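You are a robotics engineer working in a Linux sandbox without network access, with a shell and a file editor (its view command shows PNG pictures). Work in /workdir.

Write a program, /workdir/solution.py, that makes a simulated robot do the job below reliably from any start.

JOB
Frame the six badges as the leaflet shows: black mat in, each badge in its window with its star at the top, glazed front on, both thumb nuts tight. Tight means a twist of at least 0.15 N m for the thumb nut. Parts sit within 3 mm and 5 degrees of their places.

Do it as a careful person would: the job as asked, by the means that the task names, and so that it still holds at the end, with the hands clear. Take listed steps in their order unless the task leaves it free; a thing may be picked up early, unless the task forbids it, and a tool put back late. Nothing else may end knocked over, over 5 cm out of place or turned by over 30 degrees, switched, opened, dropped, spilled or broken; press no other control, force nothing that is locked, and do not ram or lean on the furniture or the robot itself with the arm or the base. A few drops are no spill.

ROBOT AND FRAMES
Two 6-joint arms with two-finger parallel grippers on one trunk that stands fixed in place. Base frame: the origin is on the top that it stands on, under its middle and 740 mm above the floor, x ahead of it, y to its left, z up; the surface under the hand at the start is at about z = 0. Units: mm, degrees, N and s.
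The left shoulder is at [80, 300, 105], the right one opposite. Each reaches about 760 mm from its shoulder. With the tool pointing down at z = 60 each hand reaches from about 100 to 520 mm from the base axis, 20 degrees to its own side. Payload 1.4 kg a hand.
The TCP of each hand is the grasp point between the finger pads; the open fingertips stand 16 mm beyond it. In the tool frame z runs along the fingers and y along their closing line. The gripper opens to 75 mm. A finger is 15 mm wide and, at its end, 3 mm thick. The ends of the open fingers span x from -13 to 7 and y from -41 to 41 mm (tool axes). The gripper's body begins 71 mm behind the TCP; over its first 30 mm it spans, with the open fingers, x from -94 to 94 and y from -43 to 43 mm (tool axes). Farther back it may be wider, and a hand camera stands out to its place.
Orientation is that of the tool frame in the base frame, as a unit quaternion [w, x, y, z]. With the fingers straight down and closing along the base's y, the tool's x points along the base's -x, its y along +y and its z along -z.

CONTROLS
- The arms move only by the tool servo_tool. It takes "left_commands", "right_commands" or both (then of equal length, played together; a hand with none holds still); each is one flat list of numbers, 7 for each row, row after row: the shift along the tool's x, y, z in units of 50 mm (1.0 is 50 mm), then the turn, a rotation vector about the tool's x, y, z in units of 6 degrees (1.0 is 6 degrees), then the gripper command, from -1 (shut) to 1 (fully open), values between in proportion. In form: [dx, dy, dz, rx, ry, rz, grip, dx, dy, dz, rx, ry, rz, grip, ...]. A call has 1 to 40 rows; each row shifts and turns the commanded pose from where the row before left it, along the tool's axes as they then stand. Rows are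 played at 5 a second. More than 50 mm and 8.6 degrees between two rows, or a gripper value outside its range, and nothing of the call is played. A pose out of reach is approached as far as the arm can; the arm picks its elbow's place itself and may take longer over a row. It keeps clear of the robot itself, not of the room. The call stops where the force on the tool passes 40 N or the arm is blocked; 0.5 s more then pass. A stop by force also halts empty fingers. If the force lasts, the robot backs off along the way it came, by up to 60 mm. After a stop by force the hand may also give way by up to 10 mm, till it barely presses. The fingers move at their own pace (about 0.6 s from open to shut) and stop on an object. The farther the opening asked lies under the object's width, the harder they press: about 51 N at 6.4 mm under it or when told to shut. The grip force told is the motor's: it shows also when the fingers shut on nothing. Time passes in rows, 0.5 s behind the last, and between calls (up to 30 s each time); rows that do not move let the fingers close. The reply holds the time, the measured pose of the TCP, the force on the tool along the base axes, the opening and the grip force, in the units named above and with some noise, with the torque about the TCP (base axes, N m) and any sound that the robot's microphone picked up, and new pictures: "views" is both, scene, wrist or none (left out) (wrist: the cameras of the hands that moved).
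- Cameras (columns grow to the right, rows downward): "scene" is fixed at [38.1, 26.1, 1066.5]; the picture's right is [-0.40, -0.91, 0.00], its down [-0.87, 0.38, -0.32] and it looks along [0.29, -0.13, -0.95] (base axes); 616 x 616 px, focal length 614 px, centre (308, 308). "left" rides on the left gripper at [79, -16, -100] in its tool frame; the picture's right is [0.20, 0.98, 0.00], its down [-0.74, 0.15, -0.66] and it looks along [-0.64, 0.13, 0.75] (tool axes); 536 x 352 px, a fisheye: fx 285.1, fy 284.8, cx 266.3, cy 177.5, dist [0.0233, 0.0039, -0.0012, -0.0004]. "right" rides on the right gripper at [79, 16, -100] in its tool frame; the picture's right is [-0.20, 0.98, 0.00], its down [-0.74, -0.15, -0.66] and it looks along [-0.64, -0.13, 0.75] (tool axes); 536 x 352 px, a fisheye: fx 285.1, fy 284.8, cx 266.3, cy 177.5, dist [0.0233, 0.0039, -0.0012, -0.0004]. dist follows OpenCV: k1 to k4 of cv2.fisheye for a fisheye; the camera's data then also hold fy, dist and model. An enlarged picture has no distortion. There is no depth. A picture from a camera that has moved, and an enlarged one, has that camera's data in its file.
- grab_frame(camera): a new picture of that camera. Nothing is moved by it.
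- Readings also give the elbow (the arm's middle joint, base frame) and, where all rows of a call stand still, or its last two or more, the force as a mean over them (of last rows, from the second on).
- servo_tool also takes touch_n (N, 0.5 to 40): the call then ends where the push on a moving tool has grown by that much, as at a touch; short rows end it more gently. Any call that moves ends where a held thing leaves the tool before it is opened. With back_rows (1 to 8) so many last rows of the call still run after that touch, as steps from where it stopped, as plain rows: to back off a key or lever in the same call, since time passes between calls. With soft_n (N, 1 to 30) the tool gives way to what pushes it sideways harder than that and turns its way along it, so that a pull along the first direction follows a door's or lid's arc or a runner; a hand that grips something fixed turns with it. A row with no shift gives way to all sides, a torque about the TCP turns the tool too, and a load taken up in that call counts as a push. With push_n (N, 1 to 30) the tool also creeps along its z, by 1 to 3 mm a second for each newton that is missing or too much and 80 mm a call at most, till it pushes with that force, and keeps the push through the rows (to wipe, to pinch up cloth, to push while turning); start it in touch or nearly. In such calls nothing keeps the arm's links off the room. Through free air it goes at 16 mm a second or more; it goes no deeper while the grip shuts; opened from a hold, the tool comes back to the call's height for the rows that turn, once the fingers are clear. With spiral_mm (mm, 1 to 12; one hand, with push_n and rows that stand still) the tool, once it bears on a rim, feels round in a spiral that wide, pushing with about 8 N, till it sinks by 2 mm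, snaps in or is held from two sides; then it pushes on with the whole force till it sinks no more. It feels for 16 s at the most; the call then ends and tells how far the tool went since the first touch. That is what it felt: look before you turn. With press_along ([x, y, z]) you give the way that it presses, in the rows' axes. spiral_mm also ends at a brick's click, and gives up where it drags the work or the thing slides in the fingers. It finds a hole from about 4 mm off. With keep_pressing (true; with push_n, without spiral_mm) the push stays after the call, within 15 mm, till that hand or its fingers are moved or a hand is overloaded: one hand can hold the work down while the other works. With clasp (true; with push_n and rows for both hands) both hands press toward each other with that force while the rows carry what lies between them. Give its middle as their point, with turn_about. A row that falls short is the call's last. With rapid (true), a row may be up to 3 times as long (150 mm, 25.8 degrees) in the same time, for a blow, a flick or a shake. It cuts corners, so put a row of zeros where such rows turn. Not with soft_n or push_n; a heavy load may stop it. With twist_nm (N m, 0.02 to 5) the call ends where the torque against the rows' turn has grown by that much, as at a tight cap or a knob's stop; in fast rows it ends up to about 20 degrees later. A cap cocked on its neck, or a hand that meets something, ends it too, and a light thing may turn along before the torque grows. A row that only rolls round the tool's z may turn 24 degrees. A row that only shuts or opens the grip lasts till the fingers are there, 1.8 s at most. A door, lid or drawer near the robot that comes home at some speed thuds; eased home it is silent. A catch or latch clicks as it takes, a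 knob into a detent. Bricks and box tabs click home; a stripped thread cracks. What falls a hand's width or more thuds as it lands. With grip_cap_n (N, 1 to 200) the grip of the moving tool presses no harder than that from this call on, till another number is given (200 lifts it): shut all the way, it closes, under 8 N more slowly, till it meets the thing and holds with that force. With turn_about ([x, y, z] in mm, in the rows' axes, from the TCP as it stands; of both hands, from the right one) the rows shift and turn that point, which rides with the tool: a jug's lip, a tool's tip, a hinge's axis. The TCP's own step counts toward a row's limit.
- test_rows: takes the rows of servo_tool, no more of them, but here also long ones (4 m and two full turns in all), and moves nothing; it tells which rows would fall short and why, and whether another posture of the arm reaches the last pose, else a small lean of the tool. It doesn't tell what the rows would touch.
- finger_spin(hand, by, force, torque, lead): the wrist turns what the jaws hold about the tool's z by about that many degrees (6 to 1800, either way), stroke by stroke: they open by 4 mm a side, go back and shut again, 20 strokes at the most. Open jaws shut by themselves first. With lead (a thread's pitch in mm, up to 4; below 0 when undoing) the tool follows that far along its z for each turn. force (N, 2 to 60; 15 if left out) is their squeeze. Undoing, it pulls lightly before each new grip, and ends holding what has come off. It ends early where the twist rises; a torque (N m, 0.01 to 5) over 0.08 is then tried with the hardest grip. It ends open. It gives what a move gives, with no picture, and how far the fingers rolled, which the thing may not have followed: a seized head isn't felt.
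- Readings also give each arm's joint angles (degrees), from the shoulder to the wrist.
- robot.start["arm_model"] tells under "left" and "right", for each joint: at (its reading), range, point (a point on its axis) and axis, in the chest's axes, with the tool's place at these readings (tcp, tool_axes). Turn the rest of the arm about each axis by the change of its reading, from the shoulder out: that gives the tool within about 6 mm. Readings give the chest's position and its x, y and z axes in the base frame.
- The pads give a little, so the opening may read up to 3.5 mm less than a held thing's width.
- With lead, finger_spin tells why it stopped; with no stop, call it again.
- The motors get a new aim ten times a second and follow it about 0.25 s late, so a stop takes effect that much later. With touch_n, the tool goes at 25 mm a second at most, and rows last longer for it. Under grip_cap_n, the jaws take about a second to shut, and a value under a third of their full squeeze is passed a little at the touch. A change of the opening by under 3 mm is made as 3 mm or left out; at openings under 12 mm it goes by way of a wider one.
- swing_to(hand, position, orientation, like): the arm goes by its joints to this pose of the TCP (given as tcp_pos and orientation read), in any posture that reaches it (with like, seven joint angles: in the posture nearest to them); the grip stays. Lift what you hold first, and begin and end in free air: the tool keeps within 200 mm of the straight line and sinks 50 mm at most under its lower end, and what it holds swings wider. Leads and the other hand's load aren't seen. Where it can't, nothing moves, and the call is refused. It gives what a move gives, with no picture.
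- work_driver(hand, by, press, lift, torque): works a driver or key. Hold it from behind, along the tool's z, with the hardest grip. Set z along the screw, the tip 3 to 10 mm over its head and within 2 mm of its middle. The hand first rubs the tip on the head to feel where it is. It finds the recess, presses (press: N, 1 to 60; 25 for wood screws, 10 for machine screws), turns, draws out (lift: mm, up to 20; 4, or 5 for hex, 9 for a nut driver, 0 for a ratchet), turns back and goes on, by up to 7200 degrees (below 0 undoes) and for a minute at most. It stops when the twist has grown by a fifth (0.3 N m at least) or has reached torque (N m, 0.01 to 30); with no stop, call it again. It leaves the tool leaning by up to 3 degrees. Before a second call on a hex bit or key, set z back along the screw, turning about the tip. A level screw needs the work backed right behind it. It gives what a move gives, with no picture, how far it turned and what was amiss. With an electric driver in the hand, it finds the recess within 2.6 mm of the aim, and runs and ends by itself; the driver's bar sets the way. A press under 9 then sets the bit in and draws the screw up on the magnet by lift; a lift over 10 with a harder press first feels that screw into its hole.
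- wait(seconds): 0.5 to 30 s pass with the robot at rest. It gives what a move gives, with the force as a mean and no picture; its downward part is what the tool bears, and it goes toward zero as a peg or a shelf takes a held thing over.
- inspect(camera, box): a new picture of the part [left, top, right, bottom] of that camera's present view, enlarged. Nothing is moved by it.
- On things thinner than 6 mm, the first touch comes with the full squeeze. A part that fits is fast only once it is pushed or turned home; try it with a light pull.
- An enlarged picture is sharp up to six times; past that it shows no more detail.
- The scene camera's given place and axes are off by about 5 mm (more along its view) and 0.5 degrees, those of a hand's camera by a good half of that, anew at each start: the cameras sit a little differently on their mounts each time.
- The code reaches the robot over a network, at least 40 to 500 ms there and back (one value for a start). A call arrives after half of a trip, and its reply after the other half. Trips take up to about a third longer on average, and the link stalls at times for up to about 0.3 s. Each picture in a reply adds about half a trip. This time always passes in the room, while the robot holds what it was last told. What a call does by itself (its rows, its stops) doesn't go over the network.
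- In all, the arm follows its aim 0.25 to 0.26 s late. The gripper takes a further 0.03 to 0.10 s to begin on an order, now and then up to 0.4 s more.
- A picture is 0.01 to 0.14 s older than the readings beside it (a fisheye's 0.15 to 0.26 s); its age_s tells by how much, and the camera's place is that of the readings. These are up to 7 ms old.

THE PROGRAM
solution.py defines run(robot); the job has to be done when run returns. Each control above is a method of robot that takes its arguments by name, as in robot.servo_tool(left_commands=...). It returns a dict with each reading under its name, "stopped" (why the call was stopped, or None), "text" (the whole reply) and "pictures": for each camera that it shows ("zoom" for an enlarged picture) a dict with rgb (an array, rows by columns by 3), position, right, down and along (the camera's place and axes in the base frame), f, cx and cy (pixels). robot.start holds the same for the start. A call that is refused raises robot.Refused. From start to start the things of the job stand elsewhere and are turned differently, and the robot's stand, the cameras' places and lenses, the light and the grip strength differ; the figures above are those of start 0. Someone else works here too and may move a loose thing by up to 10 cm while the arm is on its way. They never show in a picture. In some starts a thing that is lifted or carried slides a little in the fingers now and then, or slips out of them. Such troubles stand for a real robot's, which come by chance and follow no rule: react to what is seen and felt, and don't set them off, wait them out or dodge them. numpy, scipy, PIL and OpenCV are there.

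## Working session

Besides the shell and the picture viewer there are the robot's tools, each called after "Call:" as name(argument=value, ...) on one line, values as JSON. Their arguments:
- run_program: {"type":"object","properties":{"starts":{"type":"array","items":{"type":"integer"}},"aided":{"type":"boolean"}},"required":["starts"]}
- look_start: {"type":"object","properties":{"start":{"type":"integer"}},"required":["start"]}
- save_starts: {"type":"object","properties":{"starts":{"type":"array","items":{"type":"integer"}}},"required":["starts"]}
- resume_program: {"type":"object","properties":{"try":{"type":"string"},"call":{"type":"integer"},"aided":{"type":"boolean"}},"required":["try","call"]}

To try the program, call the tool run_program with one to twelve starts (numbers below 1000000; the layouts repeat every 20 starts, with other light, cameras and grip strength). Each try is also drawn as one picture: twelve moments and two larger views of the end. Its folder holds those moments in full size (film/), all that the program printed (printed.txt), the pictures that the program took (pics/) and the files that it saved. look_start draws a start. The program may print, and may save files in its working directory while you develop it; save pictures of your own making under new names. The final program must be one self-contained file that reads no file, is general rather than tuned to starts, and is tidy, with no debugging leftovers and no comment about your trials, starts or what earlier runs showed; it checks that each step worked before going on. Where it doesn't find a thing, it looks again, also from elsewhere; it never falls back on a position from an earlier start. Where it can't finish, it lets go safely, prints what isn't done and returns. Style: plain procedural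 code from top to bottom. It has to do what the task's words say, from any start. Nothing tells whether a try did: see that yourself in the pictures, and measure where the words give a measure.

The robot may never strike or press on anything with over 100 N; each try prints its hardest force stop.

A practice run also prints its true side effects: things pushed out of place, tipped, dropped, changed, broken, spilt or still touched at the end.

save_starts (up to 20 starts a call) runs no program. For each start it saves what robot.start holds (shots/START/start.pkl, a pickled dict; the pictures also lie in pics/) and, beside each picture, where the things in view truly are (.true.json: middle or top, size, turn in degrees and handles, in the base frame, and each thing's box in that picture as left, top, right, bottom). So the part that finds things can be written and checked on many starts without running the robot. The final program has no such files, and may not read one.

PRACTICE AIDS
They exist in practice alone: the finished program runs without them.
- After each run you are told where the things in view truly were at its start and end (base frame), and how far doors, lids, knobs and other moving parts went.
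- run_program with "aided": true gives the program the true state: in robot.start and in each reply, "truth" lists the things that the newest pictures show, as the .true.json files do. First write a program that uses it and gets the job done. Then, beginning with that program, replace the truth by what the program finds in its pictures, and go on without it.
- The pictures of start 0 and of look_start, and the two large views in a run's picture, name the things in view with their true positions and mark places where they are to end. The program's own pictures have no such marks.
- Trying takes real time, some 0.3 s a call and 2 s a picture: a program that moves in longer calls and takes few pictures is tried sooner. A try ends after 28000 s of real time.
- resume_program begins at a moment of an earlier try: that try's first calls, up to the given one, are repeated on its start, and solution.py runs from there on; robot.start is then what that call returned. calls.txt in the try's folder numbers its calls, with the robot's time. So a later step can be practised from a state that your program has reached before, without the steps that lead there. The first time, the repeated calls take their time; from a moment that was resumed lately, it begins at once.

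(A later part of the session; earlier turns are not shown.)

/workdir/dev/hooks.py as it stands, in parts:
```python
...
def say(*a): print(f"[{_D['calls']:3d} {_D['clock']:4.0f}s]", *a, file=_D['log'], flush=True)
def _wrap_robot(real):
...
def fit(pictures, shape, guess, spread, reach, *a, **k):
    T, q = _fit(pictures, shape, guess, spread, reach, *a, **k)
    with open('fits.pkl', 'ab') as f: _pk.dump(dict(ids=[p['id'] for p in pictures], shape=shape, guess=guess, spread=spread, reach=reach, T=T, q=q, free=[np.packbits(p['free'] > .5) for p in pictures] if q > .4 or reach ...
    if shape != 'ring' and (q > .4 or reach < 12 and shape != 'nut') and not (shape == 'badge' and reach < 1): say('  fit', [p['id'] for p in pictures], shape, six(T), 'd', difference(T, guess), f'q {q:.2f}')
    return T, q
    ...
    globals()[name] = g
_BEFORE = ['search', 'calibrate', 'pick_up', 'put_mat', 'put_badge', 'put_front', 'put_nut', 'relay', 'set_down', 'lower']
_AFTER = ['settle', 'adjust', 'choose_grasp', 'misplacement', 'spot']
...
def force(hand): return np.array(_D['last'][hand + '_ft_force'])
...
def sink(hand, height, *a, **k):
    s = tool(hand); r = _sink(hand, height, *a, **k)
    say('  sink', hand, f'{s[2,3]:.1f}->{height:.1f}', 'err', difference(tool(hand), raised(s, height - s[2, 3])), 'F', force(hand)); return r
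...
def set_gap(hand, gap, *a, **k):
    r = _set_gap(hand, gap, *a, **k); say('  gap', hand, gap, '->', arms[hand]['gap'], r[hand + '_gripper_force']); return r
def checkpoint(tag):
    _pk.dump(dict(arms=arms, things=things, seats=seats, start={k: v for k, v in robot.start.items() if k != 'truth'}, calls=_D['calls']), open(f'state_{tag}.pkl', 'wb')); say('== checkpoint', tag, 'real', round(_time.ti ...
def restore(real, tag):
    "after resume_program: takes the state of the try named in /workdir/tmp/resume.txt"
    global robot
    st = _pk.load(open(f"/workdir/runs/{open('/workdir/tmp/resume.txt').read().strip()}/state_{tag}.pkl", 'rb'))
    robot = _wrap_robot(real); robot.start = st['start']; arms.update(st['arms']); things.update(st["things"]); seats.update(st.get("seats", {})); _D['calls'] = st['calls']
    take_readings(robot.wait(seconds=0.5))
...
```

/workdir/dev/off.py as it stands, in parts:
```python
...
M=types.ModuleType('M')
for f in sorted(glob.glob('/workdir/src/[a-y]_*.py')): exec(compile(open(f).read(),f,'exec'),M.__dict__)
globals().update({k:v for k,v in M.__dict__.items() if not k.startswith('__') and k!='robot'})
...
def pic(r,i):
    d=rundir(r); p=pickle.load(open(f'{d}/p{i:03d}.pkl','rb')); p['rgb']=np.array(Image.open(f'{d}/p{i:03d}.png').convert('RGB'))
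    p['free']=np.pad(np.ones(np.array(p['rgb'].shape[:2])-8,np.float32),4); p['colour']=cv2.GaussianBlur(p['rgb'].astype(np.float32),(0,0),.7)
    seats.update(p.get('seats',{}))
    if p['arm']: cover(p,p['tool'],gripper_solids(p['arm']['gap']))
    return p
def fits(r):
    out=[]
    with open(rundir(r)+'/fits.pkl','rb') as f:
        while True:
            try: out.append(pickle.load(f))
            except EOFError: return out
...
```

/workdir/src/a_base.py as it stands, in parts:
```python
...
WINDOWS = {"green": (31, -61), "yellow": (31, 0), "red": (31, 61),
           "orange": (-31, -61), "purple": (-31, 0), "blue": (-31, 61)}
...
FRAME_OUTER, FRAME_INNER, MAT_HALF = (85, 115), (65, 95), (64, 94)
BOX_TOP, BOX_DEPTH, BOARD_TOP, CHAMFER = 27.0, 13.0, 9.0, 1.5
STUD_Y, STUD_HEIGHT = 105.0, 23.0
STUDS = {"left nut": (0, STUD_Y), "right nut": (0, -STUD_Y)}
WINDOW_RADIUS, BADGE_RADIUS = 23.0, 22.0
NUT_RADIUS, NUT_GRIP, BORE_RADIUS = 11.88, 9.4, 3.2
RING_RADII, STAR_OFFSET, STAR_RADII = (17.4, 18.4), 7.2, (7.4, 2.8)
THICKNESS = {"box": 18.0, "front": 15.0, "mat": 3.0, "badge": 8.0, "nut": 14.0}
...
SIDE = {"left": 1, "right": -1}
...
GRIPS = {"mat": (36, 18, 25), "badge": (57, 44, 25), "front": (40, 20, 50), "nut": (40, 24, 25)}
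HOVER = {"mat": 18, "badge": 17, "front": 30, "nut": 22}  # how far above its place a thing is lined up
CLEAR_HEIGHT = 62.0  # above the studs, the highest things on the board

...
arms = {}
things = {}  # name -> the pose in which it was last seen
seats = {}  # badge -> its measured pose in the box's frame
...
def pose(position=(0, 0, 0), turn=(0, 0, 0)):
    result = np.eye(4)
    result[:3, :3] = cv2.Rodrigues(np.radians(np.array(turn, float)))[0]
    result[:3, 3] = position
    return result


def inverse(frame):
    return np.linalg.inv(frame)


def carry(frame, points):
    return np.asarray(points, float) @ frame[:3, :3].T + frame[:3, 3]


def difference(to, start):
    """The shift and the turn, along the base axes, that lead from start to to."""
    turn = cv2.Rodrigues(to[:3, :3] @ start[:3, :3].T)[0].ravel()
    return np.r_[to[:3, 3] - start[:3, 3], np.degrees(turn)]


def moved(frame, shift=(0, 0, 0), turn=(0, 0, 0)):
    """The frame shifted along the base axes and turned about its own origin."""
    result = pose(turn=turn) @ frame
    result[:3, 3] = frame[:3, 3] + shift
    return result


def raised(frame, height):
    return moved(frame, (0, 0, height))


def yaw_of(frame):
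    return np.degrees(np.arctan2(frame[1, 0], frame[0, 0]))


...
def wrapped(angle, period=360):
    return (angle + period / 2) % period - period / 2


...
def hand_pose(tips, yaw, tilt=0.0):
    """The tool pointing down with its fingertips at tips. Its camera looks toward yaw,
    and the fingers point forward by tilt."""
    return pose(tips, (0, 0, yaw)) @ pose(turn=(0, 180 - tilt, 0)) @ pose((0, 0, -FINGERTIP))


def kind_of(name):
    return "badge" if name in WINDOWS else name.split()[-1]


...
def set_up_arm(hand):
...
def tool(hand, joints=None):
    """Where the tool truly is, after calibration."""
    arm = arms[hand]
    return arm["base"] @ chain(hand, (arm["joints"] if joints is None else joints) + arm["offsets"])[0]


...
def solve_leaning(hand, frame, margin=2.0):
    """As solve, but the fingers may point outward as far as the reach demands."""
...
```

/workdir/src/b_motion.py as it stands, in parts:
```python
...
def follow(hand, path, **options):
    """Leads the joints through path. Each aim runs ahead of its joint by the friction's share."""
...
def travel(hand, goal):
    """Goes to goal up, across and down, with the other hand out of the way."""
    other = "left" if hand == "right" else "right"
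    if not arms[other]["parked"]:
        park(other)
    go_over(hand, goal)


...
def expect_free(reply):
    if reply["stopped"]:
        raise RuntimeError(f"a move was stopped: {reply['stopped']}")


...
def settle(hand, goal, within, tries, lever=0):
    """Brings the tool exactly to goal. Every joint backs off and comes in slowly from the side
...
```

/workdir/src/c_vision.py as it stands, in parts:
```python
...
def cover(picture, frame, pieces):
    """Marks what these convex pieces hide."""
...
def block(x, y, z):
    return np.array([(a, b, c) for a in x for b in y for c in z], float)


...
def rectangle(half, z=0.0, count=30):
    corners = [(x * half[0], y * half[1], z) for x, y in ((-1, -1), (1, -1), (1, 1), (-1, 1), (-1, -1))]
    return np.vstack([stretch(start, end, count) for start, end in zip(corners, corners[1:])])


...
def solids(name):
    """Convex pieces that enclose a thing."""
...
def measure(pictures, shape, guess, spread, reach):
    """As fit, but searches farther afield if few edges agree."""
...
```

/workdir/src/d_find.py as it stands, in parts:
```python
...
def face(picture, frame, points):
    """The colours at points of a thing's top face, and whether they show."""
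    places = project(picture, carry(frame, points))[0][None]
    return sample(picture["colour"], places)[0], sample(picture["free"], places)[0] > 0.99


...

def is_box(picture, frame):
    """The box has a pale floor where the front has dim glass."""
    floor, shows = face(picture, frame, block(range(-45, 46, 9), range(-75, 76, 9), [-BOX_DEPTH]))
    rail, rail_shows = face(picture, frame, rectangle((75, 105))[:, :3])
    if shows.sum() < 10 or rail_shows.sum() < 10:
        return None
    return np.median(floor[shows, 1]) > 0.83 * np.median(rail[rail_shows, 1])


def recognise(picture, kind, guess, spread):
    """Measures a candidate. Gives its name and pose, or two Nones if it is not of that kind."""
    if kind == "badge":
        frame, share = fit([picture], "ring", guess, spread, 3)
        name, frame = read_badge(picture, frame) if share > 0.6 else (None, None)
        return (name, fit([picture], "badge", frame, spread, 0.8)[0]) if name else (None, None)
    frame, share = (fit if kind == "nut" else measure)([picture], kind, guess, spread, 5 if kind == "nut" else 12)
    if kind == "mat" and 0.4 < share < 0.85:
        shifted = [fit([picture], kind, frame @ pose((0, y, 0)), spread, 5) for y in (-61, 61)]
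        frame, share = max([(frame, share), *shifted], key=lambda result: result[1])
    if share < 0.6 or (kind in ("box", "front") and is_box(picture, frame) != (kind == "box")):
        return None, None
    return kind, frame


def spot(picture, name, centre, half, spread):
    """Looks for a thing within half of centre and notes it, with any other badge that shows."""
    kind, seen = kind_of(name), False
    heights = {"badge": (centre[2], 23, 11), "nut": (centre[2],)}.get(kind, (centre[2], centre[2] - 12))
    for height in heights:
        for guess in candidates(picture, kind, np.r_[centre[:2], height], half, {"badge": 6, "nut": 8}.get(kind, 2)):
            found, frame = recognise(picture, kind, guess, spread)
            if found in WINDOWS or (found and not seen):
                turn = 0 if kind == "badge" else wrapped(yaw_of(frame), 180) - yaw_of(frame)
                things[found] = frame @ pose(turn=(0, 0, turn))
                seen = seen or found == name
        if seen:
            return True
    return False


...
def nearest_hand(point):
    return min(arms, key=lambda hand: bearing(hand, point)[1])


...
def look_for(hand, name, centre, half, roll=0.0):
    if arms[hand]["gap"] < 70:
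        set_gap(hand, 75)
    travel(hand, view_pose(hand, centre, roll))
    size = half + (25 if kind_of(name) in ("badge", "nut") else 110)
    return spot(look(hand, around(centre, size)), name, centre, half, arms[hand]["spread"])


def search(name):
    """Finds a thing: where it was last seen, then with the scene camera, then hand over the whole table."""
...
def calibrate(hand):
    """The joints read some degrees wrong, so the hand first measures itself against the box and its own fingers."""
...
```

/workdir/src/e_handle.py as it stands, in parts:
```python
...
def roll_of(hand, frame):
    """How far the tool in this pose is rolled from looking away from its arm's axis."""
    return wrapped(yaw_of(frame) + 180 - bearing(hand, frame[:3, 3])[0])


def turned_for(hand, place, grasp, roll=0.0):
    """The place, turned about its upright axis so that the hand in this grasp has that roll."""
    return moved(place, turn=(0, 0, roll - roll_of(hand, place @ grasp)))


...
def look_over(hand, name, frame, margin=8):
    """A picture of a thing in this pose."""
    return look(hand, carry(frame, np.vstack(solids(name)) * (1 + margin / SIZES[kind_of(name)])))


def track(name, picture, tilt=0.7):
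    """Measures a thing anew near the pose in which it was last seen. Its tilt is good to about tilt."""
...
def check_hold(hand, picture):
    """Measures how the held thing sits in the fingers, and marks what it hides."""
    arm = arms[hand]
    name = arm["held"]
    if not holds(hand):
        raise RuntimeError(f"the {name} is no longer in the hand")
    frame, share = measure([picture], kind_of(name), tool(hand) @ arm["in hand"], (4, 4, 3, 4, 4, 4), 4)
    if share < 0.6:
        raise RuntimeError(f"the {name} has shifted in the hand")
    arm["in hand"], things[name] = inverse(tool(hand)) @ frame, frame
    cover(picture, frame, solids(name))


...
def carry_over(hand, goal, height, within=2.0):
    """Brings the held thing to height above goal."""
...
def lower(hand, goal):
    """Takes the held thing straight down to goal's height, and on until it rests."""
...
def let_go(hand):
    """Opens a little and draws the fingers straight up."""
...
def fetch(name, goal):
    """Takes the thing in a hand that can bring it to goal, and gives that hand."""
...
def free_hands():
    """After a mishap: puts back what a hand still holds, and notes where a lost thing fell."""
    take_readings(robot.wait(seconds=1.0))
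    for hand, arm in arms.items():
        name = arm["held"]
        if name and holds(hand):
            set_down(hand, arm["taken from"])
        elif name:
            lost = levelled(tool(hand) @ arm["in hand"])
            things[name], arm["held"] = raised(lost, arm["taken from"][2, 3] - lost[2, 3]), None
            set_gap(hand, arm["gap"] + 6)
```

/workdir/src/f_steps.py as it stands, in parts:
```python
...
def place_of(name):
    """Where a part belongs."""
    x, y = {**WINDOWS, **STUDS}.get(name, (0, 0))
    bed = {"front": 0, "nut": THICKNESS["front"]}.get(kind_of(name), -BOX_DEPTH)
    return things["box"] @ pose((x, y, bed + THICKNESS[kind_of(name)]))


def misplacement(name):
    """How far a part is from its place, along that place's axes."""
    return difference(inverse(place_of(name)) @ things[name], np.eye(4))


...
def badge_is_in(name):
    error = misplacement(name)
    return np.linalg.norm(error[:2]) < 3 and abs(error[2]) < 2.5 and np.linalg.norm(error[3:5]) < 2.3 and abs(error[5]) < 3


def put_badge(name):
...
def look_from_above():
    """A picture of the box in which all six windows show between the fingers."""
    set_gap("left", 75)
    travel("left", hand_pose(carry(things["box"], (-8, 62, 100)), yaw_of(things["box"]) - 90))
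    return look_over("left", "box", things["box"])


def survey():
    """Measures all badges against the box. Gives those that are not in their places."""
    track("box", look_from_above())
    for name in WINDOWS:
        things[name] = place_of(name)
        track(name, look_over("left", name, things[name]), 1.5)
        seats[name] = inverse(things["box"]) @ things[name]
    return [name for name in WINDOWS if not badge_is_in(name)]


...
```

View /workdir/tmp/a.png

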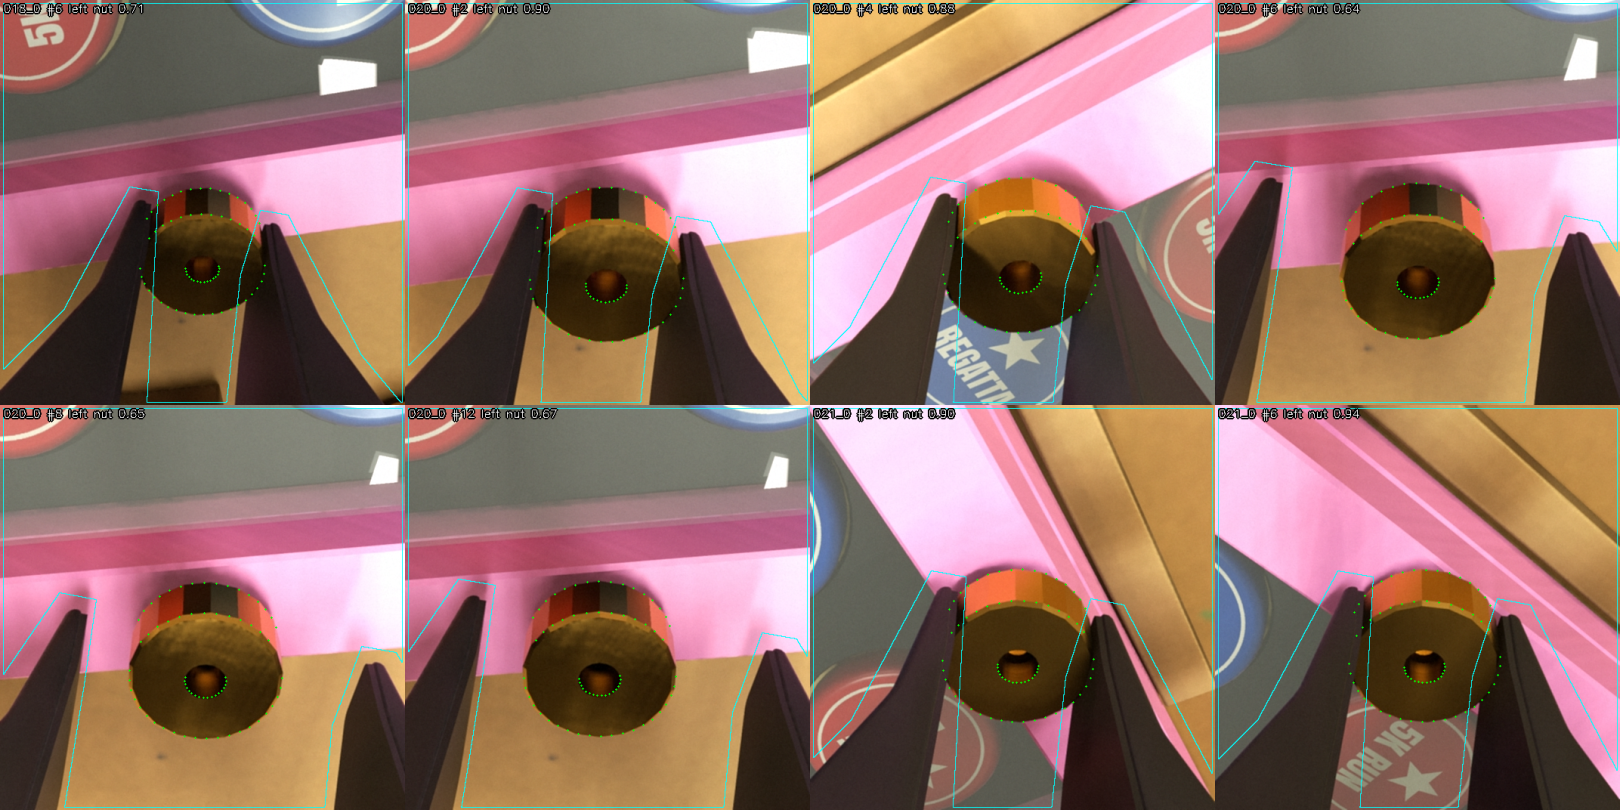

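```bash
cd /workdir; sed -i 's/^NUT_RADIUS, NUT_GRIP, BORE_RADIUS = 11.88, 9.4, 3.2/NUT_RADIUS, NUT_GRIP, BORE_RADIUS = 11.75, 9.4, 3.2/' src/a_base.py; cd dev; python3 t8.py | head -12; sed -n 1,40p t4.py | cut -c1-200; ls ../shots
```

```text
018_0 6 [ 0.07  0.08 -0.27] range 0.26 z-based 0.34 0.74 gap 22.3
018_0 18 [ 0.07  0.08 -0.34] range 0.33 z-based 0.43 0.72 gap 22.3
018_0 30 [ 0.39  0.3  -0.33] range 0.48 z-based 0.42 0.88 gap 22.3
020_0 2 [ 0.41  0.33 -0.35] range 0.51 z-based 0.44 0.90 gap 22.3
020_0 4 [ 1.12  0.75 -0.33] range -0.46 z-based 0.42 0.90 gap 22.3
020_0 6 [ 0.49  0.72 -0.96] range 1.21 z-based 1.2 0.63 gap 44.3
020_0 10 [ 0.56  0.52 -0.75] range 0.93 z-based 0.93 0.67 gap 44.3
020_0 14 [ 0.54  0.52 -0.81] range 0.98 z-based 1.0 0.69 gap 44.3
020_0 18 [ 0.67  0.53 -0.84] range 1.01 z-based 1.04 0.70 gap 44.3
021_0 2 [ 0.32  0.42 -0.47] range 0.44 z-based 0.59 0.92 gap 22.3
021_0 4 [ 0.08  0.44 -0.56] range 0.33 z-based 0.7 0.96 gap 22.3
021_0 6 [ 0.43  0.57 -0.29] range 0.16 z-based 0.37 1.00 gap 22.3
from off import *
A=oldlog('/workdir/runs/004_start0'); B=oldlog('/workdir/runs/005_start9')
P=[pic('009_0',21),pic('009_0',23),pic('009_0',24),pic('009_12',22),A['l_nut70z'],B['nuts']]
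ims=[]
for f in (lambda r,g,b:(np.log((g+8)/(r+8))+.75)/.7, lambda r,g,b:(-np.log((b+8)/(r+8))-.5)/1.1):
    for p in P:
        r,g,b=np.moveaxis(p['colour'],2,0); ims.append(np.repeat(np.uint8(np.clip(f(r,g,b),0,1)*255)[:536,:536,None],3,2))
sheet(ims,6)
for r,i,sh in(('009_0',12,'box'),('009_0',3,'box'),('009_0',1,'box'),('009_3',3,'box'),('009_3',7,'box'),('009_0',20,'front'),('009_12',20,'front')):
    p=pic(r,i); F=[f for f in fits(r) if i in f['ids']][0]
    fl,s=face(p,F['T'],block(range(-45,46,9),range(-75,76,9),[-13])); ra,s2=face(p,F['T'],rectangle((75,105))[:,:3]); print(r,i,sh,np.median(fl[s],0),np.median(ra[s2],0))
for p,c,sh in((A['l_fr80z'],(439,268,34),'front'),(B['front'],(439,418,34),'front'),(oldlog('/workdir/runs/006_start0')['left3'],(342,10,27),'box')):
    T=fit([p],sh,candidates(p,sh,np.array(c,float),50,1)[0],[20,20,10,4,4,6],12)[0]
    fl,s=face(p,T,block(range(-45,46,9),range(-75,76,9),[-13])); ra,s2=face(p,T,rectangle((75,105))[:,:3]); print(sh,np.median(fl[s],0),np.median(ra[s2],0))
0
1
10
11
12
13
14
15
16
17
18
19
2
3
4
5
6
7
8
9
```

```bash
cd /workdir/dev; cat > t9.py <<'E'
from off import *
import glob
for r in ['012_0','012_1','012_3','012_12','016_0','017_0','013_1']:
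    FF=fits(r); out=[]
    for F in FF:
        if F['shape'] in('box','front') and F['q']>.55:
            p=pic(r,F['ids'][0]); T=F['T']
            if p['arm'] and p['arm']['held']: continue
            fl,s=face(p,T,block(range(-45,46,9),range(-75,76,9),[-13])); ra,s2=face(p,T,rectangle((75,105))[:,:3])
            web=np.vstack([block([0],range(-80,81,8),[-10]),block(range(-56,57,8),(-30.5,30.5),[-10])]); w,s3=face(p,T,web)
            if min(s.sum(),s2.sum(),s3.sum())<5: continue
            R=np.median(ra[s2],0); out.append(f"{p['cam'][0]}{F['ids'][0]} {F['shape']} y{T[1,3]:.0f} z{T[2,3]:.0f}: {np.median(fl[s,1])/R[1]:.2f} {np.median(w[s3,1])/R[1]:.2f} {np.median(w[s3],0).astype(int)}/{R[1]:.0f}")
    print(r, len(out)); print('\n'.join('   '+o for o in out[:2]+out[-5:]))
E
python3 t9.py
```

```text
012_0 15
   s1 box y14 z31: 1.14 1.14 [254 240 182]/211
   s1 box y246 z38: 0.99 0.99 [146 133  95]/136
   r14 box y14 z27: 1.04 1.06 [204 177 115]/166
   r15 box y13 z27: 1.23 1.22 [209 182 119]/149
   r24 box y15 z27: 0.63 0.18 [38 30 26]/168
   r24 box y15 z27: 0.64 0.18 [37 29 26]/168
   l31 box y14 z28: 0.81 0.16 [35 33 30]/205
012_1 14
   s1 box y8 z29: 1.14 1.14 [249 242 192]/212
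   s1 box y216 z32: 0.66 0.67 [138 131 102]/197
   r13 box y11 z29: 1.00 1.00 [254 254 176]/254
   r14 box y7 z27: 1.00 1.00 [254 254 222]/254
   r15 box y8 z25: 1.00 1.00 [254 254 213]/254
   r16 box y7 z27: 1.04 1.04 [254 254 200]/245
   r22 box y7 z27: 0.90 0.20 [54 50 47]/254
012_3 14
   s1 box y157 z36: 1.15 1.14 [246 221 154]/194
   s1 box y157 z37: 1.15 1.14 [246 221 154]/194
   r12 box y158 z28: 1.02 0.97 [186 163  99]/168
   r14 box y154 z26: 1.15 1.13 [201 179 115]/158
   r16 box y156 z25: 1.13 1.11 [217 191 121]/172
   r17 box y154 z25: 0.90 0.93 [166 143  85]/154
   r29 box y155 z27: 0.79 0.17 [31 30 28]/173
012_12 13
   s1 box y52 z36: 1.14 1.14 [244 230 181]/201
   s1 box y54 z37: 1.14 1.14 [244 230 181]/201
   r12 box y54 z27: 0.94 0.94 [179 155  97]/166
   r13 box y48 z26: 1.12 1.14 [203 181 127]/159
   r14 box y50 z26: 1.07 1.08 [204 180 121]/167
   r15 box y51 z26: 1.10 1.08 [180 156  97]/145
   r21 box y52 z27: 0.82 0.17 [28 27 25]/163
016_0 19
   l1 box y12 z27: 0.30 0.17 [47 43 41]/249
   s8 front y273 z39: 0.67 0.67 [157 143 104]/215
   r32 front y14 z56: 0.44 0.42 [81 82 74]/195
   r35 front y14 z55: 0.43 0.43 [90 91 82]/214
   r38 front y13 z55: 0.43 0.43 [83 85 77]/200
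   r41 front y13 z56: 0.43 0.42 [79 81 73]/192
   r44 front y13 z56: 0.43 0.43 [87 89 80]/209
017_0 8
   l1 box y12 z26: 0.30 0.17 [46 43 40]/249
   s8 front y273 z39: 0.67 0.66 [156 143 104]/216
   s8 front y63 z29: 0.45 0.30 [68 65 64]/217
   l9 front y274 z33: 0.62 0.63 [163 142  99]/226
   l10 front y272 z32: 0.76 0.77 [158 138  96]/180
   l11 front y271 z31: 0.77 0.77 [156 135  94]/175
   l15 front y14 z42: 0.49 0.46 [92 93 83]/204Traceback (most recent call last):
  File "/workdir/dev/t9.py", line 4, in <module>
    FF=fits(r); out=[]
  File "/workdir/dev/off.py", line 69, in fits
    with open(rundir(r)+'/fits.pkl','rb') as f:
         ~~~~^^^^^^^^^^^^^^^^^^^^^^^^^^^^
FileNotFoundError: [Errno 2] No such file or directory: '/workdir/runs/013_start1/fits.pkl'
```

```bash
cd /workdir; python3 - <<'E'
def edit(p,*pairs):
    s=open(p).read()
    for a,b in pairs:
        assert s.count(a)==1,(p,a,s.count(a))
        s=s.replace(a,b)
    open(p,'w').write(s)
edit('src/a_base.py',
 ('11.75, 9.4, 3.2','11.72, 9.4, 3.2'),
 ('STUD_Y, STUD_HEIGHT = 105.0, 23.0','STUD_Y, STUD_HEIGHT, PITCH = 105.0, 23.0, 1.0'),
 ('CLEAR_HEIGHT = 62.0  # above the studs, the highest things on the board','''CLEAR_HEIGHT = 65.0  # above the studs and their nuts, the highest things on the board
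STROKE_ROLL = 112.0  # a stroke on a nut goes from this roll of the tool to its opposite
TWIST = 0.3  # N m; twice what the nuts need'''))
s=open('src/d_find.py').read()
a=s.index('def is_box'); b=s.index('def recognise')
s=s[:a]+'''def has_right_inside(picture, kind, frame):
    """Tells the two frames apart: the box shows its pale floor or the black mat, the front shows dim glass."""
    web = np.vstack([block([0], range(-80, 81, 8), [-10]), block(range(-56, 57, 8), (-30.5, 30.5), [-10])])
    inside, shows = face(picture, frame, web)
    rail, rail_shows = face(picture, frame, rectangle((75, 105))[:, :3])
    if shows.sum() < 8 or rail_shows.sum() < 10:
        return False
    low, middle = np.percentile(inside[shows, 1], (30, 50)) / np.median(rail[rail_shows, 1])
    return low > 0.32 if kind == "front" else low < 0.32 or middle > 0.83


'''+s[b:]
open('src/d_find.py','w').write(s)
edit('src/d_find.py',
 ('(kind in ("box", "front") and is_box(picture, frame) != (kind == "box"))','(kind in ("box", "front") and not has_right_inside(picture, kind, frame))'),
 ('''    for height in heights:
        for guess''','''    for mounted in STUDS.keys() & things.keys() if kind == "nut" else ():
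        cover(picture, things[mounted], [2.2 * piece for piece in solids(mounted)])
    for height in heights:
        for guess'''))
edit('src/e_handle.py',
 ('''    frame, share = measure([picture], kind_of(name), tool(hand) @ arm["in hand"], (4, 4, 3, 4, 4, 4), 4)
    if share < 0.6:''','''    spread = (3, 3, 2, 0.3, 0.3, 0.1) if name == "nut" else (4, 4, 3, 4, 4, 4)
    frame, share = measure([picture], kind_of(name), tool(hand) @ arm["in hand"], spread, 4)
    if share < 0.6:'''),
 ('''            things[name], arm["held"] = raised(lost, arm["taken from"][2, 3] - lost[2, 3]), None
            set_gap(hand, arm["gap"] + 6)''','''            things[name], arm["held"] = raised(lost, arm["taken from"][2, 3] - lost[2, 3]), None
        if arm["grip"] == -1:
            set_gap(hand, arm["gap"] + 8)'''))
s=open('src/f_steps.py').read()
a=s.index('def survey'); 
s=s[:a]+'''def survey_badges():
    """Measures all badges against the box and sets anew any that has shifted."""
    track("box", look_from_above())
    for name in WINDOWS:
        picture = look_over("left", name, place_of(name), 14)
        if not spot(picture, name, place_of(name)[:3, 3], 12, (4, 4, 3, 1.5, 1.5, 6)) or not badge_is_in(name):
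            put_badge(name)
            return False
        seats[name] = inverse(things["box"]) @ things[name]
    return True


def track_display(picture):
    """Measures the box anew by the badges, which still show when the front hides its rails."""
    frame, share = measure([picture], "display", things["box"], (4, 4, 3, 1, 1, 2), 5)
    if share < 0.5:
        raise RuntimeError("the badges do not show through the glass")
    things["box"] = frame


def watch_front(hand):
    """How far the held front is from its place."""
    picture = look_over(hand, "box", things["box"])
    check_hold(hand, picture)
    track_display(picture)
    return misplacement("front")


def front_is_on():
    """Looks from above whether the front lies flush on the box."""
    picture = look_from_above()
    frame, share = measure([picture], "front", place_of("front"), (4, 4, 4, 2, 2, 2), 5)
    if share < 0.65 or not has_right_inside(picture, "front", frame):
        return False
    things["front"] = frame
    cover(picture, frame, solids("front"))
    track_display(picture)
    error = misplacement("front")
    return np.abs(error[:3]).max() < 2.5 and np.abs(error[3:]).max() < 1.5


def put_front():
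    if "front" in things and np.linalg.norm(misplacement("front")[:2]) < 15 and front_is_on():
        return True
    hand = fetch("front", place_of("front"))
    carry_over(hand, place_of("front"), HOVER["front"] + 4)
    watch_front(hand)
    for x, y in NUDGES:
        carry_over(hand, place_of("front") @ pose((x, y, 0)), STUD_HEIGHT + 3.5, 0.6)
        tips = tool(hand)[2, 3] - watch_front(hand)[2] + STUD_HEIGHT
        expect_free(sink(hand, tips - 7, 1.5))
        error = watch_front(hand)
        if error[2] + STUD_Y * abs(np.radians(error[3])) < STUD_HEIGHT - 2.5:
            lower(hand, place_of("front"))
            let_go(hand)
            return front_is_on()
        expect_free(sink(hand, tips + 5))
    raise RuntimeError("the front does not go onto the studs")


def track_closed_box(hand):
    """Measures the box anew by the front that lies on it."""
    picture = look_over(hand, "front", place_of("front"), 4)
    frame, share = measure([picture], "front", place_of("front"), (4, 4, 3, 1, 1, 2), 5)
    if share < 0.65:
        raise RuntimeError("the box is not where it was")
    things["front"], things["box"] = frame, frame @ pose((0, 0, -THICKNESS["front"]))


def watch_nut(hand, name):
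    """How far the held nut is from its seat on the stud of that name."""
    track_closed_box(hand)
    check_hold(hand, look_over(hand, "nut", tool(hand) @ arms[hand]["in hand"], 12))
    return difference(things["nut"], place_of(name))[:3]


def stroke(hand):
    """Turns the gripped nut clockwise and opens. Gives the angle at which it was tight, or None."""
    start = tool(hand)
    turns = np.linspace(0, -STROKE_ROLL - roll_of(hand, start), 31)[1:]
    reply = follow(hand, [solve_leaning(hand, moved(start, (0, 0, PITCH * turn / 360), (0, 0, turn))) for turn in turns],
                   twist_nm=TWIST)
    set_gap(hand, 44)
    if reply["stopped"] and "torque" in reply["stopped"]:
        return abs(wrapped(yaw_of(start) - yaw_of(tool(hand))))
    return expect_free(reply)


def start_nut(name):
    """Sets a loose nut on the stud and gives it a first stroke."""
    hand = fetch("nut", place_of(name))
    arm = arms[hand]
    for attempt, (x, y) in enumerate([(0, 0), *NUDGES]):
        goal = turned_for(hand, place_of(name) @ pose((x, y, 0)), inverse(arm["in hand"]), STROKE_ROLL)
        carry_over(hand, goal, *((12, 0.5) if attempt else (HOVER["nut"], 2.0)))
        seat = tool(hand)[2, 3] - watch_nut(hand, name)[2]
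        if attempt:
            expect_free(sink(hand, seat + 3, 1.5))
            error = watch_nut(hand, name)
            if error[2] + np.linalg.norm(error[:2]) < STUD_HEIGHT - THICKNESS["front"] + 0.2:
                things[name], arm["held"] = things.pop("nut"), None
                return stroke(hand)
            expect_free(sink(hand, seat + 14))
    raise RuntimeError(f"the {name} does not go onto its stud")


def look_at_stud(hand, name):
    """Brings the open fingers over the stud, rolled back for a stroke. Notes the nut on it, if there is one."""
    if abs(arms[hand]["gap"] - 44) > 3:
        set_gap(hand, 44)
    grasp = hand_pose((0, 0, 12), 0)
    travel(hand, turned_for(hand, place_of(name), grasp, STROKE_ROLL) @ grasp)
    track_closed_box(hand)
    guess = raised(place_of(name), 3)
    frame, share = fit([look_over(hand, name, guess, 12)], "nut", guess, (1, 1, 4, 0.3, 0.3, 0.1), 4)
    things.pop(name, None)
    if share > 0.45 and np.linalg.norm(difference(frame, guess)[:2]) < 3:
        things[name] = frame
    return name in things


def put_nut(name):
    """Runs a nut down its stud, until two strokes in a row end on the full twist."""
    hand, was_tight = nearest_hand(place_of(name)[:3, 3]), False
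    if not look_at_stud(hand, name):
        start_nut(name)
    grasp = hand_pose((0, 0, -8), 0)
    for _ in range(16):
        if not look_at_stud(hand, name):
            raise RuntimeError(f"the {name} is not on its stud")
        settle(hand, turned_for(hand, things[name], grasp, STROKE_ROLL) @ grasp, 1.5, 3)
        set_gap(hand, 0, 40)
        if abs(arms[hand]["gap"] - GRIPS["nut"][1]) > 4:
            raise RuntimeError(f"the fingers missed the {name}")
        angle = stroke(hand)
        if was_tight and angle is not None and angle < 60:
            return misplacement(name)[2] < 2.5
        was_tight = angle is not None
    return False


'''
open('src/f_steps.py','w').write(s)
edit('src/a_base.py',('TWIST = 0.3','NUDGES = [(0, 0), (0, 0), (0, 1.2), (0, -1.2), (1.2, 0), (-1.2, 0), (0, 0)]  # aims in turn at a stud\nTWIST = 0.3'))
open('src/g_run.py','w').write('''# ---------------------------------------------------------------- the job

def get_ready():
    search("box")
    things["box"] = pose(np.r_[things["box"][:2, 3], BOX_TOP], (0, 0, yaw_of(things["box"])))
    for hand in arms:
        calibrate(hand)
    return True


def find_box_again(closed):
    """Looks whether the box has been moved, and takes along what is noted as being on it."""
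    before, name = things["box"], "front" if closed else "box"
    on_it = {other: inverse(before) @ frame for other, frame in things.items()
             if np.all(np.abs(carry(inverse(before), frame[:3, 3])[:2]) < FRAME_OUTER)}
    centre = things[name][:3, 3]
    if look_for(nearest_hand(centre), name, centre, 120):
        box = things[name] @ inverse(on_it[name])
        things.update({other: box @ frame for other, frame in on_it.items()})


def persist(step, *arguments):
    """Tries a step until it has worked, clearing up after each mishap."""
    for attempt in range(8):
        try:
            if attempt:
                free_hands()
            if attempt and step is not get_ready:
                find_box_again(step is put_nut)
            if step(*arguments):
                return True
        except (RuntimeError, robot.Refused) as trouble:
            print(f"Trouble: {trouble}.")
    return False


def withdraw():
    """Lets go of anything still held and takes both hands clear of the work."""
    for action, arguments in ((free_hands, ()), (park, ("left",)), (park, ("right",))):
        try:
            action(*arguments)
        except (RuntimeError, robot.Refused) as trouble:
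            print(f"Trouble: {trouble}.")


def run(the_robot):
    global robot
    robot = the_robot
    for hand in SIDE:
        set_up_arm(hand)
    steps = [("measuring the arms", get_ready), ("the mat", put_mat),
             *((f"the {name} badge", put_badge, name) for name in WINDOWS),
             ("checking the badges", survey_badges), ("the glazed front", put_front),
             *((f"the {name}", put_nut, name) for name in STUDS)]
    while steps and persist(*steps[0][1:]):
        del steps[0]
    withdraw()
    print("Not done: " + ", ".join(step[0] for step in steps) + "." if steps else "The badges are framed.")
''')
E
tail -c 300 src/f_steps.py | cat -A | tail -4
cat > dev/x2.py <<'E'
_run, _persist = run, persist
def persist(step, *a):
    r = _persist(step, *a); tag = (a[0] if a else step.__name__).replace(' ', '_'); say('STEP', tag, r); checkpoint(tag); return r
_stroke = stroke
def stroke(hand):
    r = _stroke(hand); say('  stroke', hand, r); return r
_watch_nut = watch_nut
def watch_nut(hand, name):
    r = _watch_nut(hand, name); say('  watch_nut', r, 'F', force(hand)); return r
def run(real):
    try: _run(_wrap_robot(real))
    except Exception: print(_tb.format_exc()[-600:])
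E
sed -i "s/_BEFORE = \[/_BEFORE = ['start_nut', 'find_box_again', 'survey_badges', /" dev/hooks.py; sed -i 's#src/\[a-y\]_#src/[a-z]_#' dev/off.py
cat > dev/x3.py <<'E'
def run(real):
    restore(real, 'front')
    try:
        for n in STUDS: persist(put_nut, n)
        withdraw()
    except Exception: print(_tb.format_exc()[-600:])
E
cat dev/x2.py dev/x3.py > tmp/x.py; dev/build.sh tmp/x.py; echo 017_start0 > tmp/resume.txt
```

```text
        was_tight = angle is not None$
    return False$
$
$
1393 solution.py
```

Call:
resume_program(try="runs/017_start0", call=274)

```text
start 0: the program ran to its end; ended at 1382 s after 242 calls; force stops 0; side effects: none; picture: runs/022_start0/film.png
truly, at the start (base frame, mm): window mat middle [459.0, -252.0, 21.0], turned -90.0 degrees; glazed front middle [439.0, 268.0, 27.0], turned -90.0 degrees; red souvenir badge middle [275.0, -252.0, 20.0], turned -55.0 degrees; yellow souvenir badge middle [345.0, -322.0, 20.0], turned -140.0 degrees; green souvenir badge middle [275.0, -182.0, 20.0], turned -70.0 degrees; blue souvenir badge middle [345.0, -182.0, 20.0], turned -115.0 degrees; purple souvenir badge middle [275.0, -322.0, 20.0], turned -30.0 degrees; orange souvenir badge middle [345.0, -252.0, 20.0], turned -130.0 degrees; thumb nut middle [292.0, 225.0, 16.0], turned -90.0 degrees; thumb nut middle [292.0, 305.0, 16.0], turned -90.0 degrees; badge frame work board middle [387.0, 10.0, 10.0], turned -90.0 degrees; shadow box middle [342.0, 10.0, 30.0], turned -90.0 degrees; badge frame leaflet middle [647.0, 21.0, 133.0], turned -89.0 degrees
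truly, at the end (base frame, mm): window mat middle [341.0, 9.0, 17.0], turned -91.0 degrees; glazed front middle [342.0, 9.0, 34.0], turned -91.0 degrees; red souvenir badge middle [374.0, 69.0, 19.0], turned -92.0 degrees; yellow souvenir badge middle [372.0, 8.0, 19.0], turned -91.0 degrees; green souvenir badge middle [371.0, -53.0, 19.0], turned -92.0 degrees; blue souvenir badge middle [312.0, 71.0, 19.0], turned -91.0 degrees; purple souvenir badge middle [311.0, 10.0, 19.0], turned -92.0 degrees; orange souvenir badge middle [309.0, -51.0, 19.0], turned -91.0 degrees; thumb nut middle [341.0, -96.0, 49.0], turned -58.0 degrees; thumb nut middle [343.0, 114.0, 49.0], turned -35.0 degrees; lanyard peg middle [180.0, 727.0, 32.0], turned -90.0 degrees; lanyard peg middle [130.0, 727.0, 32.0], turned -90.0 degrees; shadow box middle [342.0, 9.0, 30.0], turned -91.0 degrees; badge frame work board middle [387.0, 10.0, 10.0], turned -90.0 degrees; drying block middle [155.0, 752.0, 8.0], turned -90.0 degrees; lanyard peg middle [180.0, 777.0, 32.0], turned -90.0 degrees
```

```bash
cd /workdir; grep -E 'stroke|watch_nut|STEP|XX|!!|> |mispl|fit .* nut' runs/022_start0/log.txt | cut -c1-150 | awk '{printf "%s\n", $0}' | sed 's/servo_tool {.twist_nm.: 0.3} | stopped in//' | head -80; cat runs/022_start0/printed.txt
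```

```text
[275  667s] > put_nut left nut
[276  668s]   gap left 44 -> 43.9 0.2
[279  675s] > start_nut left nut
[279  675s] > search nut
[281  681s]   fit [3] nut [299.55 311.57  15.91   0.09   0.07  -6.72] d [ 1.53  3.93 -6.09  0.08  0.08 -6.72] q 0.97
[281  681s]   choose_grasp nut [346.95 116.38  55.2    0.07   0.43   1.03] True -> left [  -0.     -0.      7.    173.87   46.59 -165.  ]
[281  681s] > pick_up left nut [  -0.     -0.      7.    173.87   46.59 -165.  ]
[282  684s]   gap left 40 -> 40.0 0.2
[284  687s]   fit [4] nut [292.65 307.57  23.19   0.51   0.65  -0.17] d [-1.   -0.2   7.28  0.51  0.65 -0.17] q 0.94
[286  694s]   settle left [ 292.72  307.49   44.18 -177.47  -25.83 -171.72] 1.0 2 -> [ 0.13 -0.47  0.27 -0.15 -0.15  0.26]
[287  694s]   fit [5] nut [293.64 307.79  22.07   0.54   0.64  -6.71] d [ 0.99  0.22 -1.12 -0.04  0.05  0.01] q 0.91
[289  699s]   gap left 0 -> 23.0 24.9
[293  712s]   settle left [ 346.83  115.17   83.72  -28.04 -177.2   -98.99] 2.0 3 12 -> [-0.6   0.48 -0.67  0.05 -0.02 -0.04]
[295  712s]   fit [7] nut [347.72 116.51  77.23  -0.44   0.28  66.2 ] d [ 0.17  0.61 -0.63 -0.03  0.02  0.  ] q 0.83
[295  712s]   fit [7] nut [347.72 116.54  77.19  -0.49   0.33  66.2 ] d [ 0.18  0.65 -0.68 -0.07  0.07 -0.  ] q 0.83
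[295  712s]   watch_nut [ 1.45  0.96 22.56] F [-0.3  0.2  1.5]
[296  717s]   settle left [ 345.99  113.68   73.82  -28.77 -176.8   -99.24] 0.5 6 12 -> [-0.42  0.07 -0.32  0.08  0.22  0.02]
[298  717s]   fit [9] nut [346.7  115.41  67.13  -0.15   0.28  65.88] d [-0.01 -0.06  0.14 -0.02  0.02  0.  ] q 0.83
[298  717s]   fit [9] nut [346.7  115.39  67.16  -0.2    0.33  65.88] d [-0.01 -0.08  0.18 -0.07  0.07  0.  ] q 0.83
[298  717s]   watch_nut [ 0.04  0.4  12.3 ] F [0.2 1.2 1.8]
[301  721s]   fit [11] nut [346.81 115.56  60.4    0.02   0.3   65.88] d [-0.   -0.02  0.01  0.01  0.03 -0.  ] q 0.81
[301  721s]   fit [11] nut [346.8  115.59  60.36   0.07   0.37  65.88] d [-0.01  0.   -0.03  0.05  0.1  -0.  ] q 0.79
[301  721s]   watch_nut [0.26 0.15 5.88] F [1.4 0.2 7.2]
[303  732s]   gap left 44 -> 43.9 0.2
[303  732s]   stroke left None
[306  740s]   fit [13] nut [346.48 115.13  60.62   0.3    0.1    0.73] d [ 0.48 -0.02  2.55 -0.01 -0.01 -0.  ] q 0.76
[309  751s]   settle left [ 346.52  115.14   68.62  -28.29 -177.45  -99.06] 1.5 3 -> [ 0.21  1.1   0.18 -0.08  0.14 -0.13]
[310  753s]   gap left 0 -> 22.0 39.6
[312  762s]   gap left 44 -> 44.3 0.1
[312  762s]   stroke left None
[315  770s]   fit [15] nut [346.56 115.52  60.2    0.4    0.2    0.67] d [ 0.39 -0.11  2.06  0.01 -0.   -0.  ] q 0.78
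[317  778s]   settle left [ 346.62  115.54   68.2   -28.08 -177.39  -99.  ] 1.5 3 -> [-0.49  0.08 -0.08  0.15  0.4   0.1 ]
[318  780s]   gap left 0 -> 22.3 38.6
[320  788s]   gap left 44 -> 44.3 0.1
[320  788s]   stroke left None
[323  797s]   fit [17] nut [346.73 115.8   58.77   0.38   0.16   0.76] d [ 0.54  0.3   0.72 -0.02 -0.    0.  ] q 0.79
[325  804s]   settle left [ 346.78  115.81   66.77  -27.92 -177.43  -98.94] 1.5 3 -> [ 0.06  0.48 -0.01  0.09 -0.02 -0.09]
[326  807s]   gap left 0 -> 22.7 38.6
[328  815s]   gap left 44 -> 43.9 0.1
[328  815s]   stroke left None
[331  823s]   fit [19] nut [346.87 115.47  58.59   0.34   0.22   0.84] d [ 0.56  0.    0.61 -0.02 -0.    0.  ] q 0.76
[332  829s]   settle left [ 346.92  115.49   66.59  -28.03 -177.46  -98.98] 1.5 3 -> [ 0.56 -0.36  2.67 -0.1  -0.62 -0.03]
[333  830s]   gap left 0 -> 22.7 39.5
[335  839s]   gap left 44 -> 43.9 0.1
[335  839s]   stroke left None
[338  847s]   fit [21] nut [346.32 115.69  58.01   0.3    0.24   0.86] d [ 0.51 -0.03  0.07  0.    0.01  0.  ] q 0.76
[339  852s]   settle left [ 346.37  115.72   66.01  -28.08 -177.49  -98.99] 1.5 3 -> [ 0.41  0.31  2.5  -0.2  -0.72 -0.3 ]
[340  854s]   gap left 0 -> 22.3 39.2
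[342  863s]   gap left 44 -> 44.3 0.0
[342  863s]   stroke left None
[345  871s]   fit [23] nut [346.37 115.49  57.39   0.24   0.15   0.96] d [ 0.64 -0.1  -0.53 -0.01 -0.01 -0.  ] q 0.75
[347  879s]   settle left [ 346.41  115.5    65.39  -28.17 -177.54  -99.01] 1.5 3 -> [ 0.17  0.12  0.2  -0.34 -0.38  0.08]
[348  881s]   gap left 0 -> 22.3 38.5
[350  890s]   gap left 44 -> 44.3 0.0
[350  890s]   stroke left None
[353  898s]   fit [25] nut [346.83 115.27  56.86   0.37   0.18   0.89] d [ 0.62 -0.19 -0.94  0.01 -0.   -0.  ] q 0.81
[355  906s]   settle left [ 346.88  115.28   64.86  -28.13 -177.41  -99.01] 1.5 3 -> [ 0.5   0.7   0.8   0.07 -0.03  0.09]
[356  908s]   gap left 0 -> 22.7 39.3
[358  917s]   gap left 44 -> 43.6 0.0
[358  917s]   stroke left None
[361  925s]   fit [27] nut [346.56 115.45  56.49   0.36   0.16   0.97] d [ 0.64 -0.14 -1.58 -0.01 -0.01 -0.  ] q 0.81
[362  930s]   settle left [ 346.61  115.46   64.49  -28.12 -177.42  -99.01] 1.5 3 -> [ 0.82  0.05  2.37  0.04 -0.52  0.26]
[363  932s]   gap left 0 -> 23.0 39.1
[365  941s]   gap left 44 -> 43.9 0.1
[365  941s]   stroke left None
[368  949s]   fit [29] nut [346.1  115.68  55.56   0.38   0.24   1.13] d [ 0.67  0.   -2.46 -0.03 -0.02  0.  ] q 0.78
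[370  957s]   settle left [ 346.16  115.71   63.56  -28.13 -177.39  -99.01] 1.5 3 -> [ 0.29 -0.13 -0.38  0.16 -0.01  0.41]
[371  959s]   gap left 0 -> 22.7 38.1
[372  965s] !!  row 23 (left hand): the torque grew by the amount asked; the commanded pose is now the measur
[373  967s]   gap left 44 -> 43.6 0.1
[373  967s]   stroke left 157.21803707102754
[376  973s]   fit [31] nut [346.2  114.32  55.61   0.09   0.31   0.33] d [ 0.61 -0.15 -2.5  -0.03 -0.03  0.  ] q 0.83
[378  981s]   settle left [ 346.22  114.36   63.61  -28.73 -177.6   -99.19] 1.5 3 -> [ 0.01  0.73  0.39 -0.   -0.05 -0.02]
[379  983s]   gap left 0 -> 22.3 39.9
[380  984s] !!  row 4 (left hand): the torque grew by the amount asked; the commanded pose is now the measure
[381  986s]   gap left 44 -> 43.9 0.1
[381  986s]   stroke left 7.427155201581854
[381  986s]   misplacement left nut -> [ 0.61 -0.16  0.5  -0.03 -0.03 -0.  ]
[381  986s] STEP left_nut True
[381  986s] > put_nut right nut
```

View /workdir/runs/022_start0/film.png

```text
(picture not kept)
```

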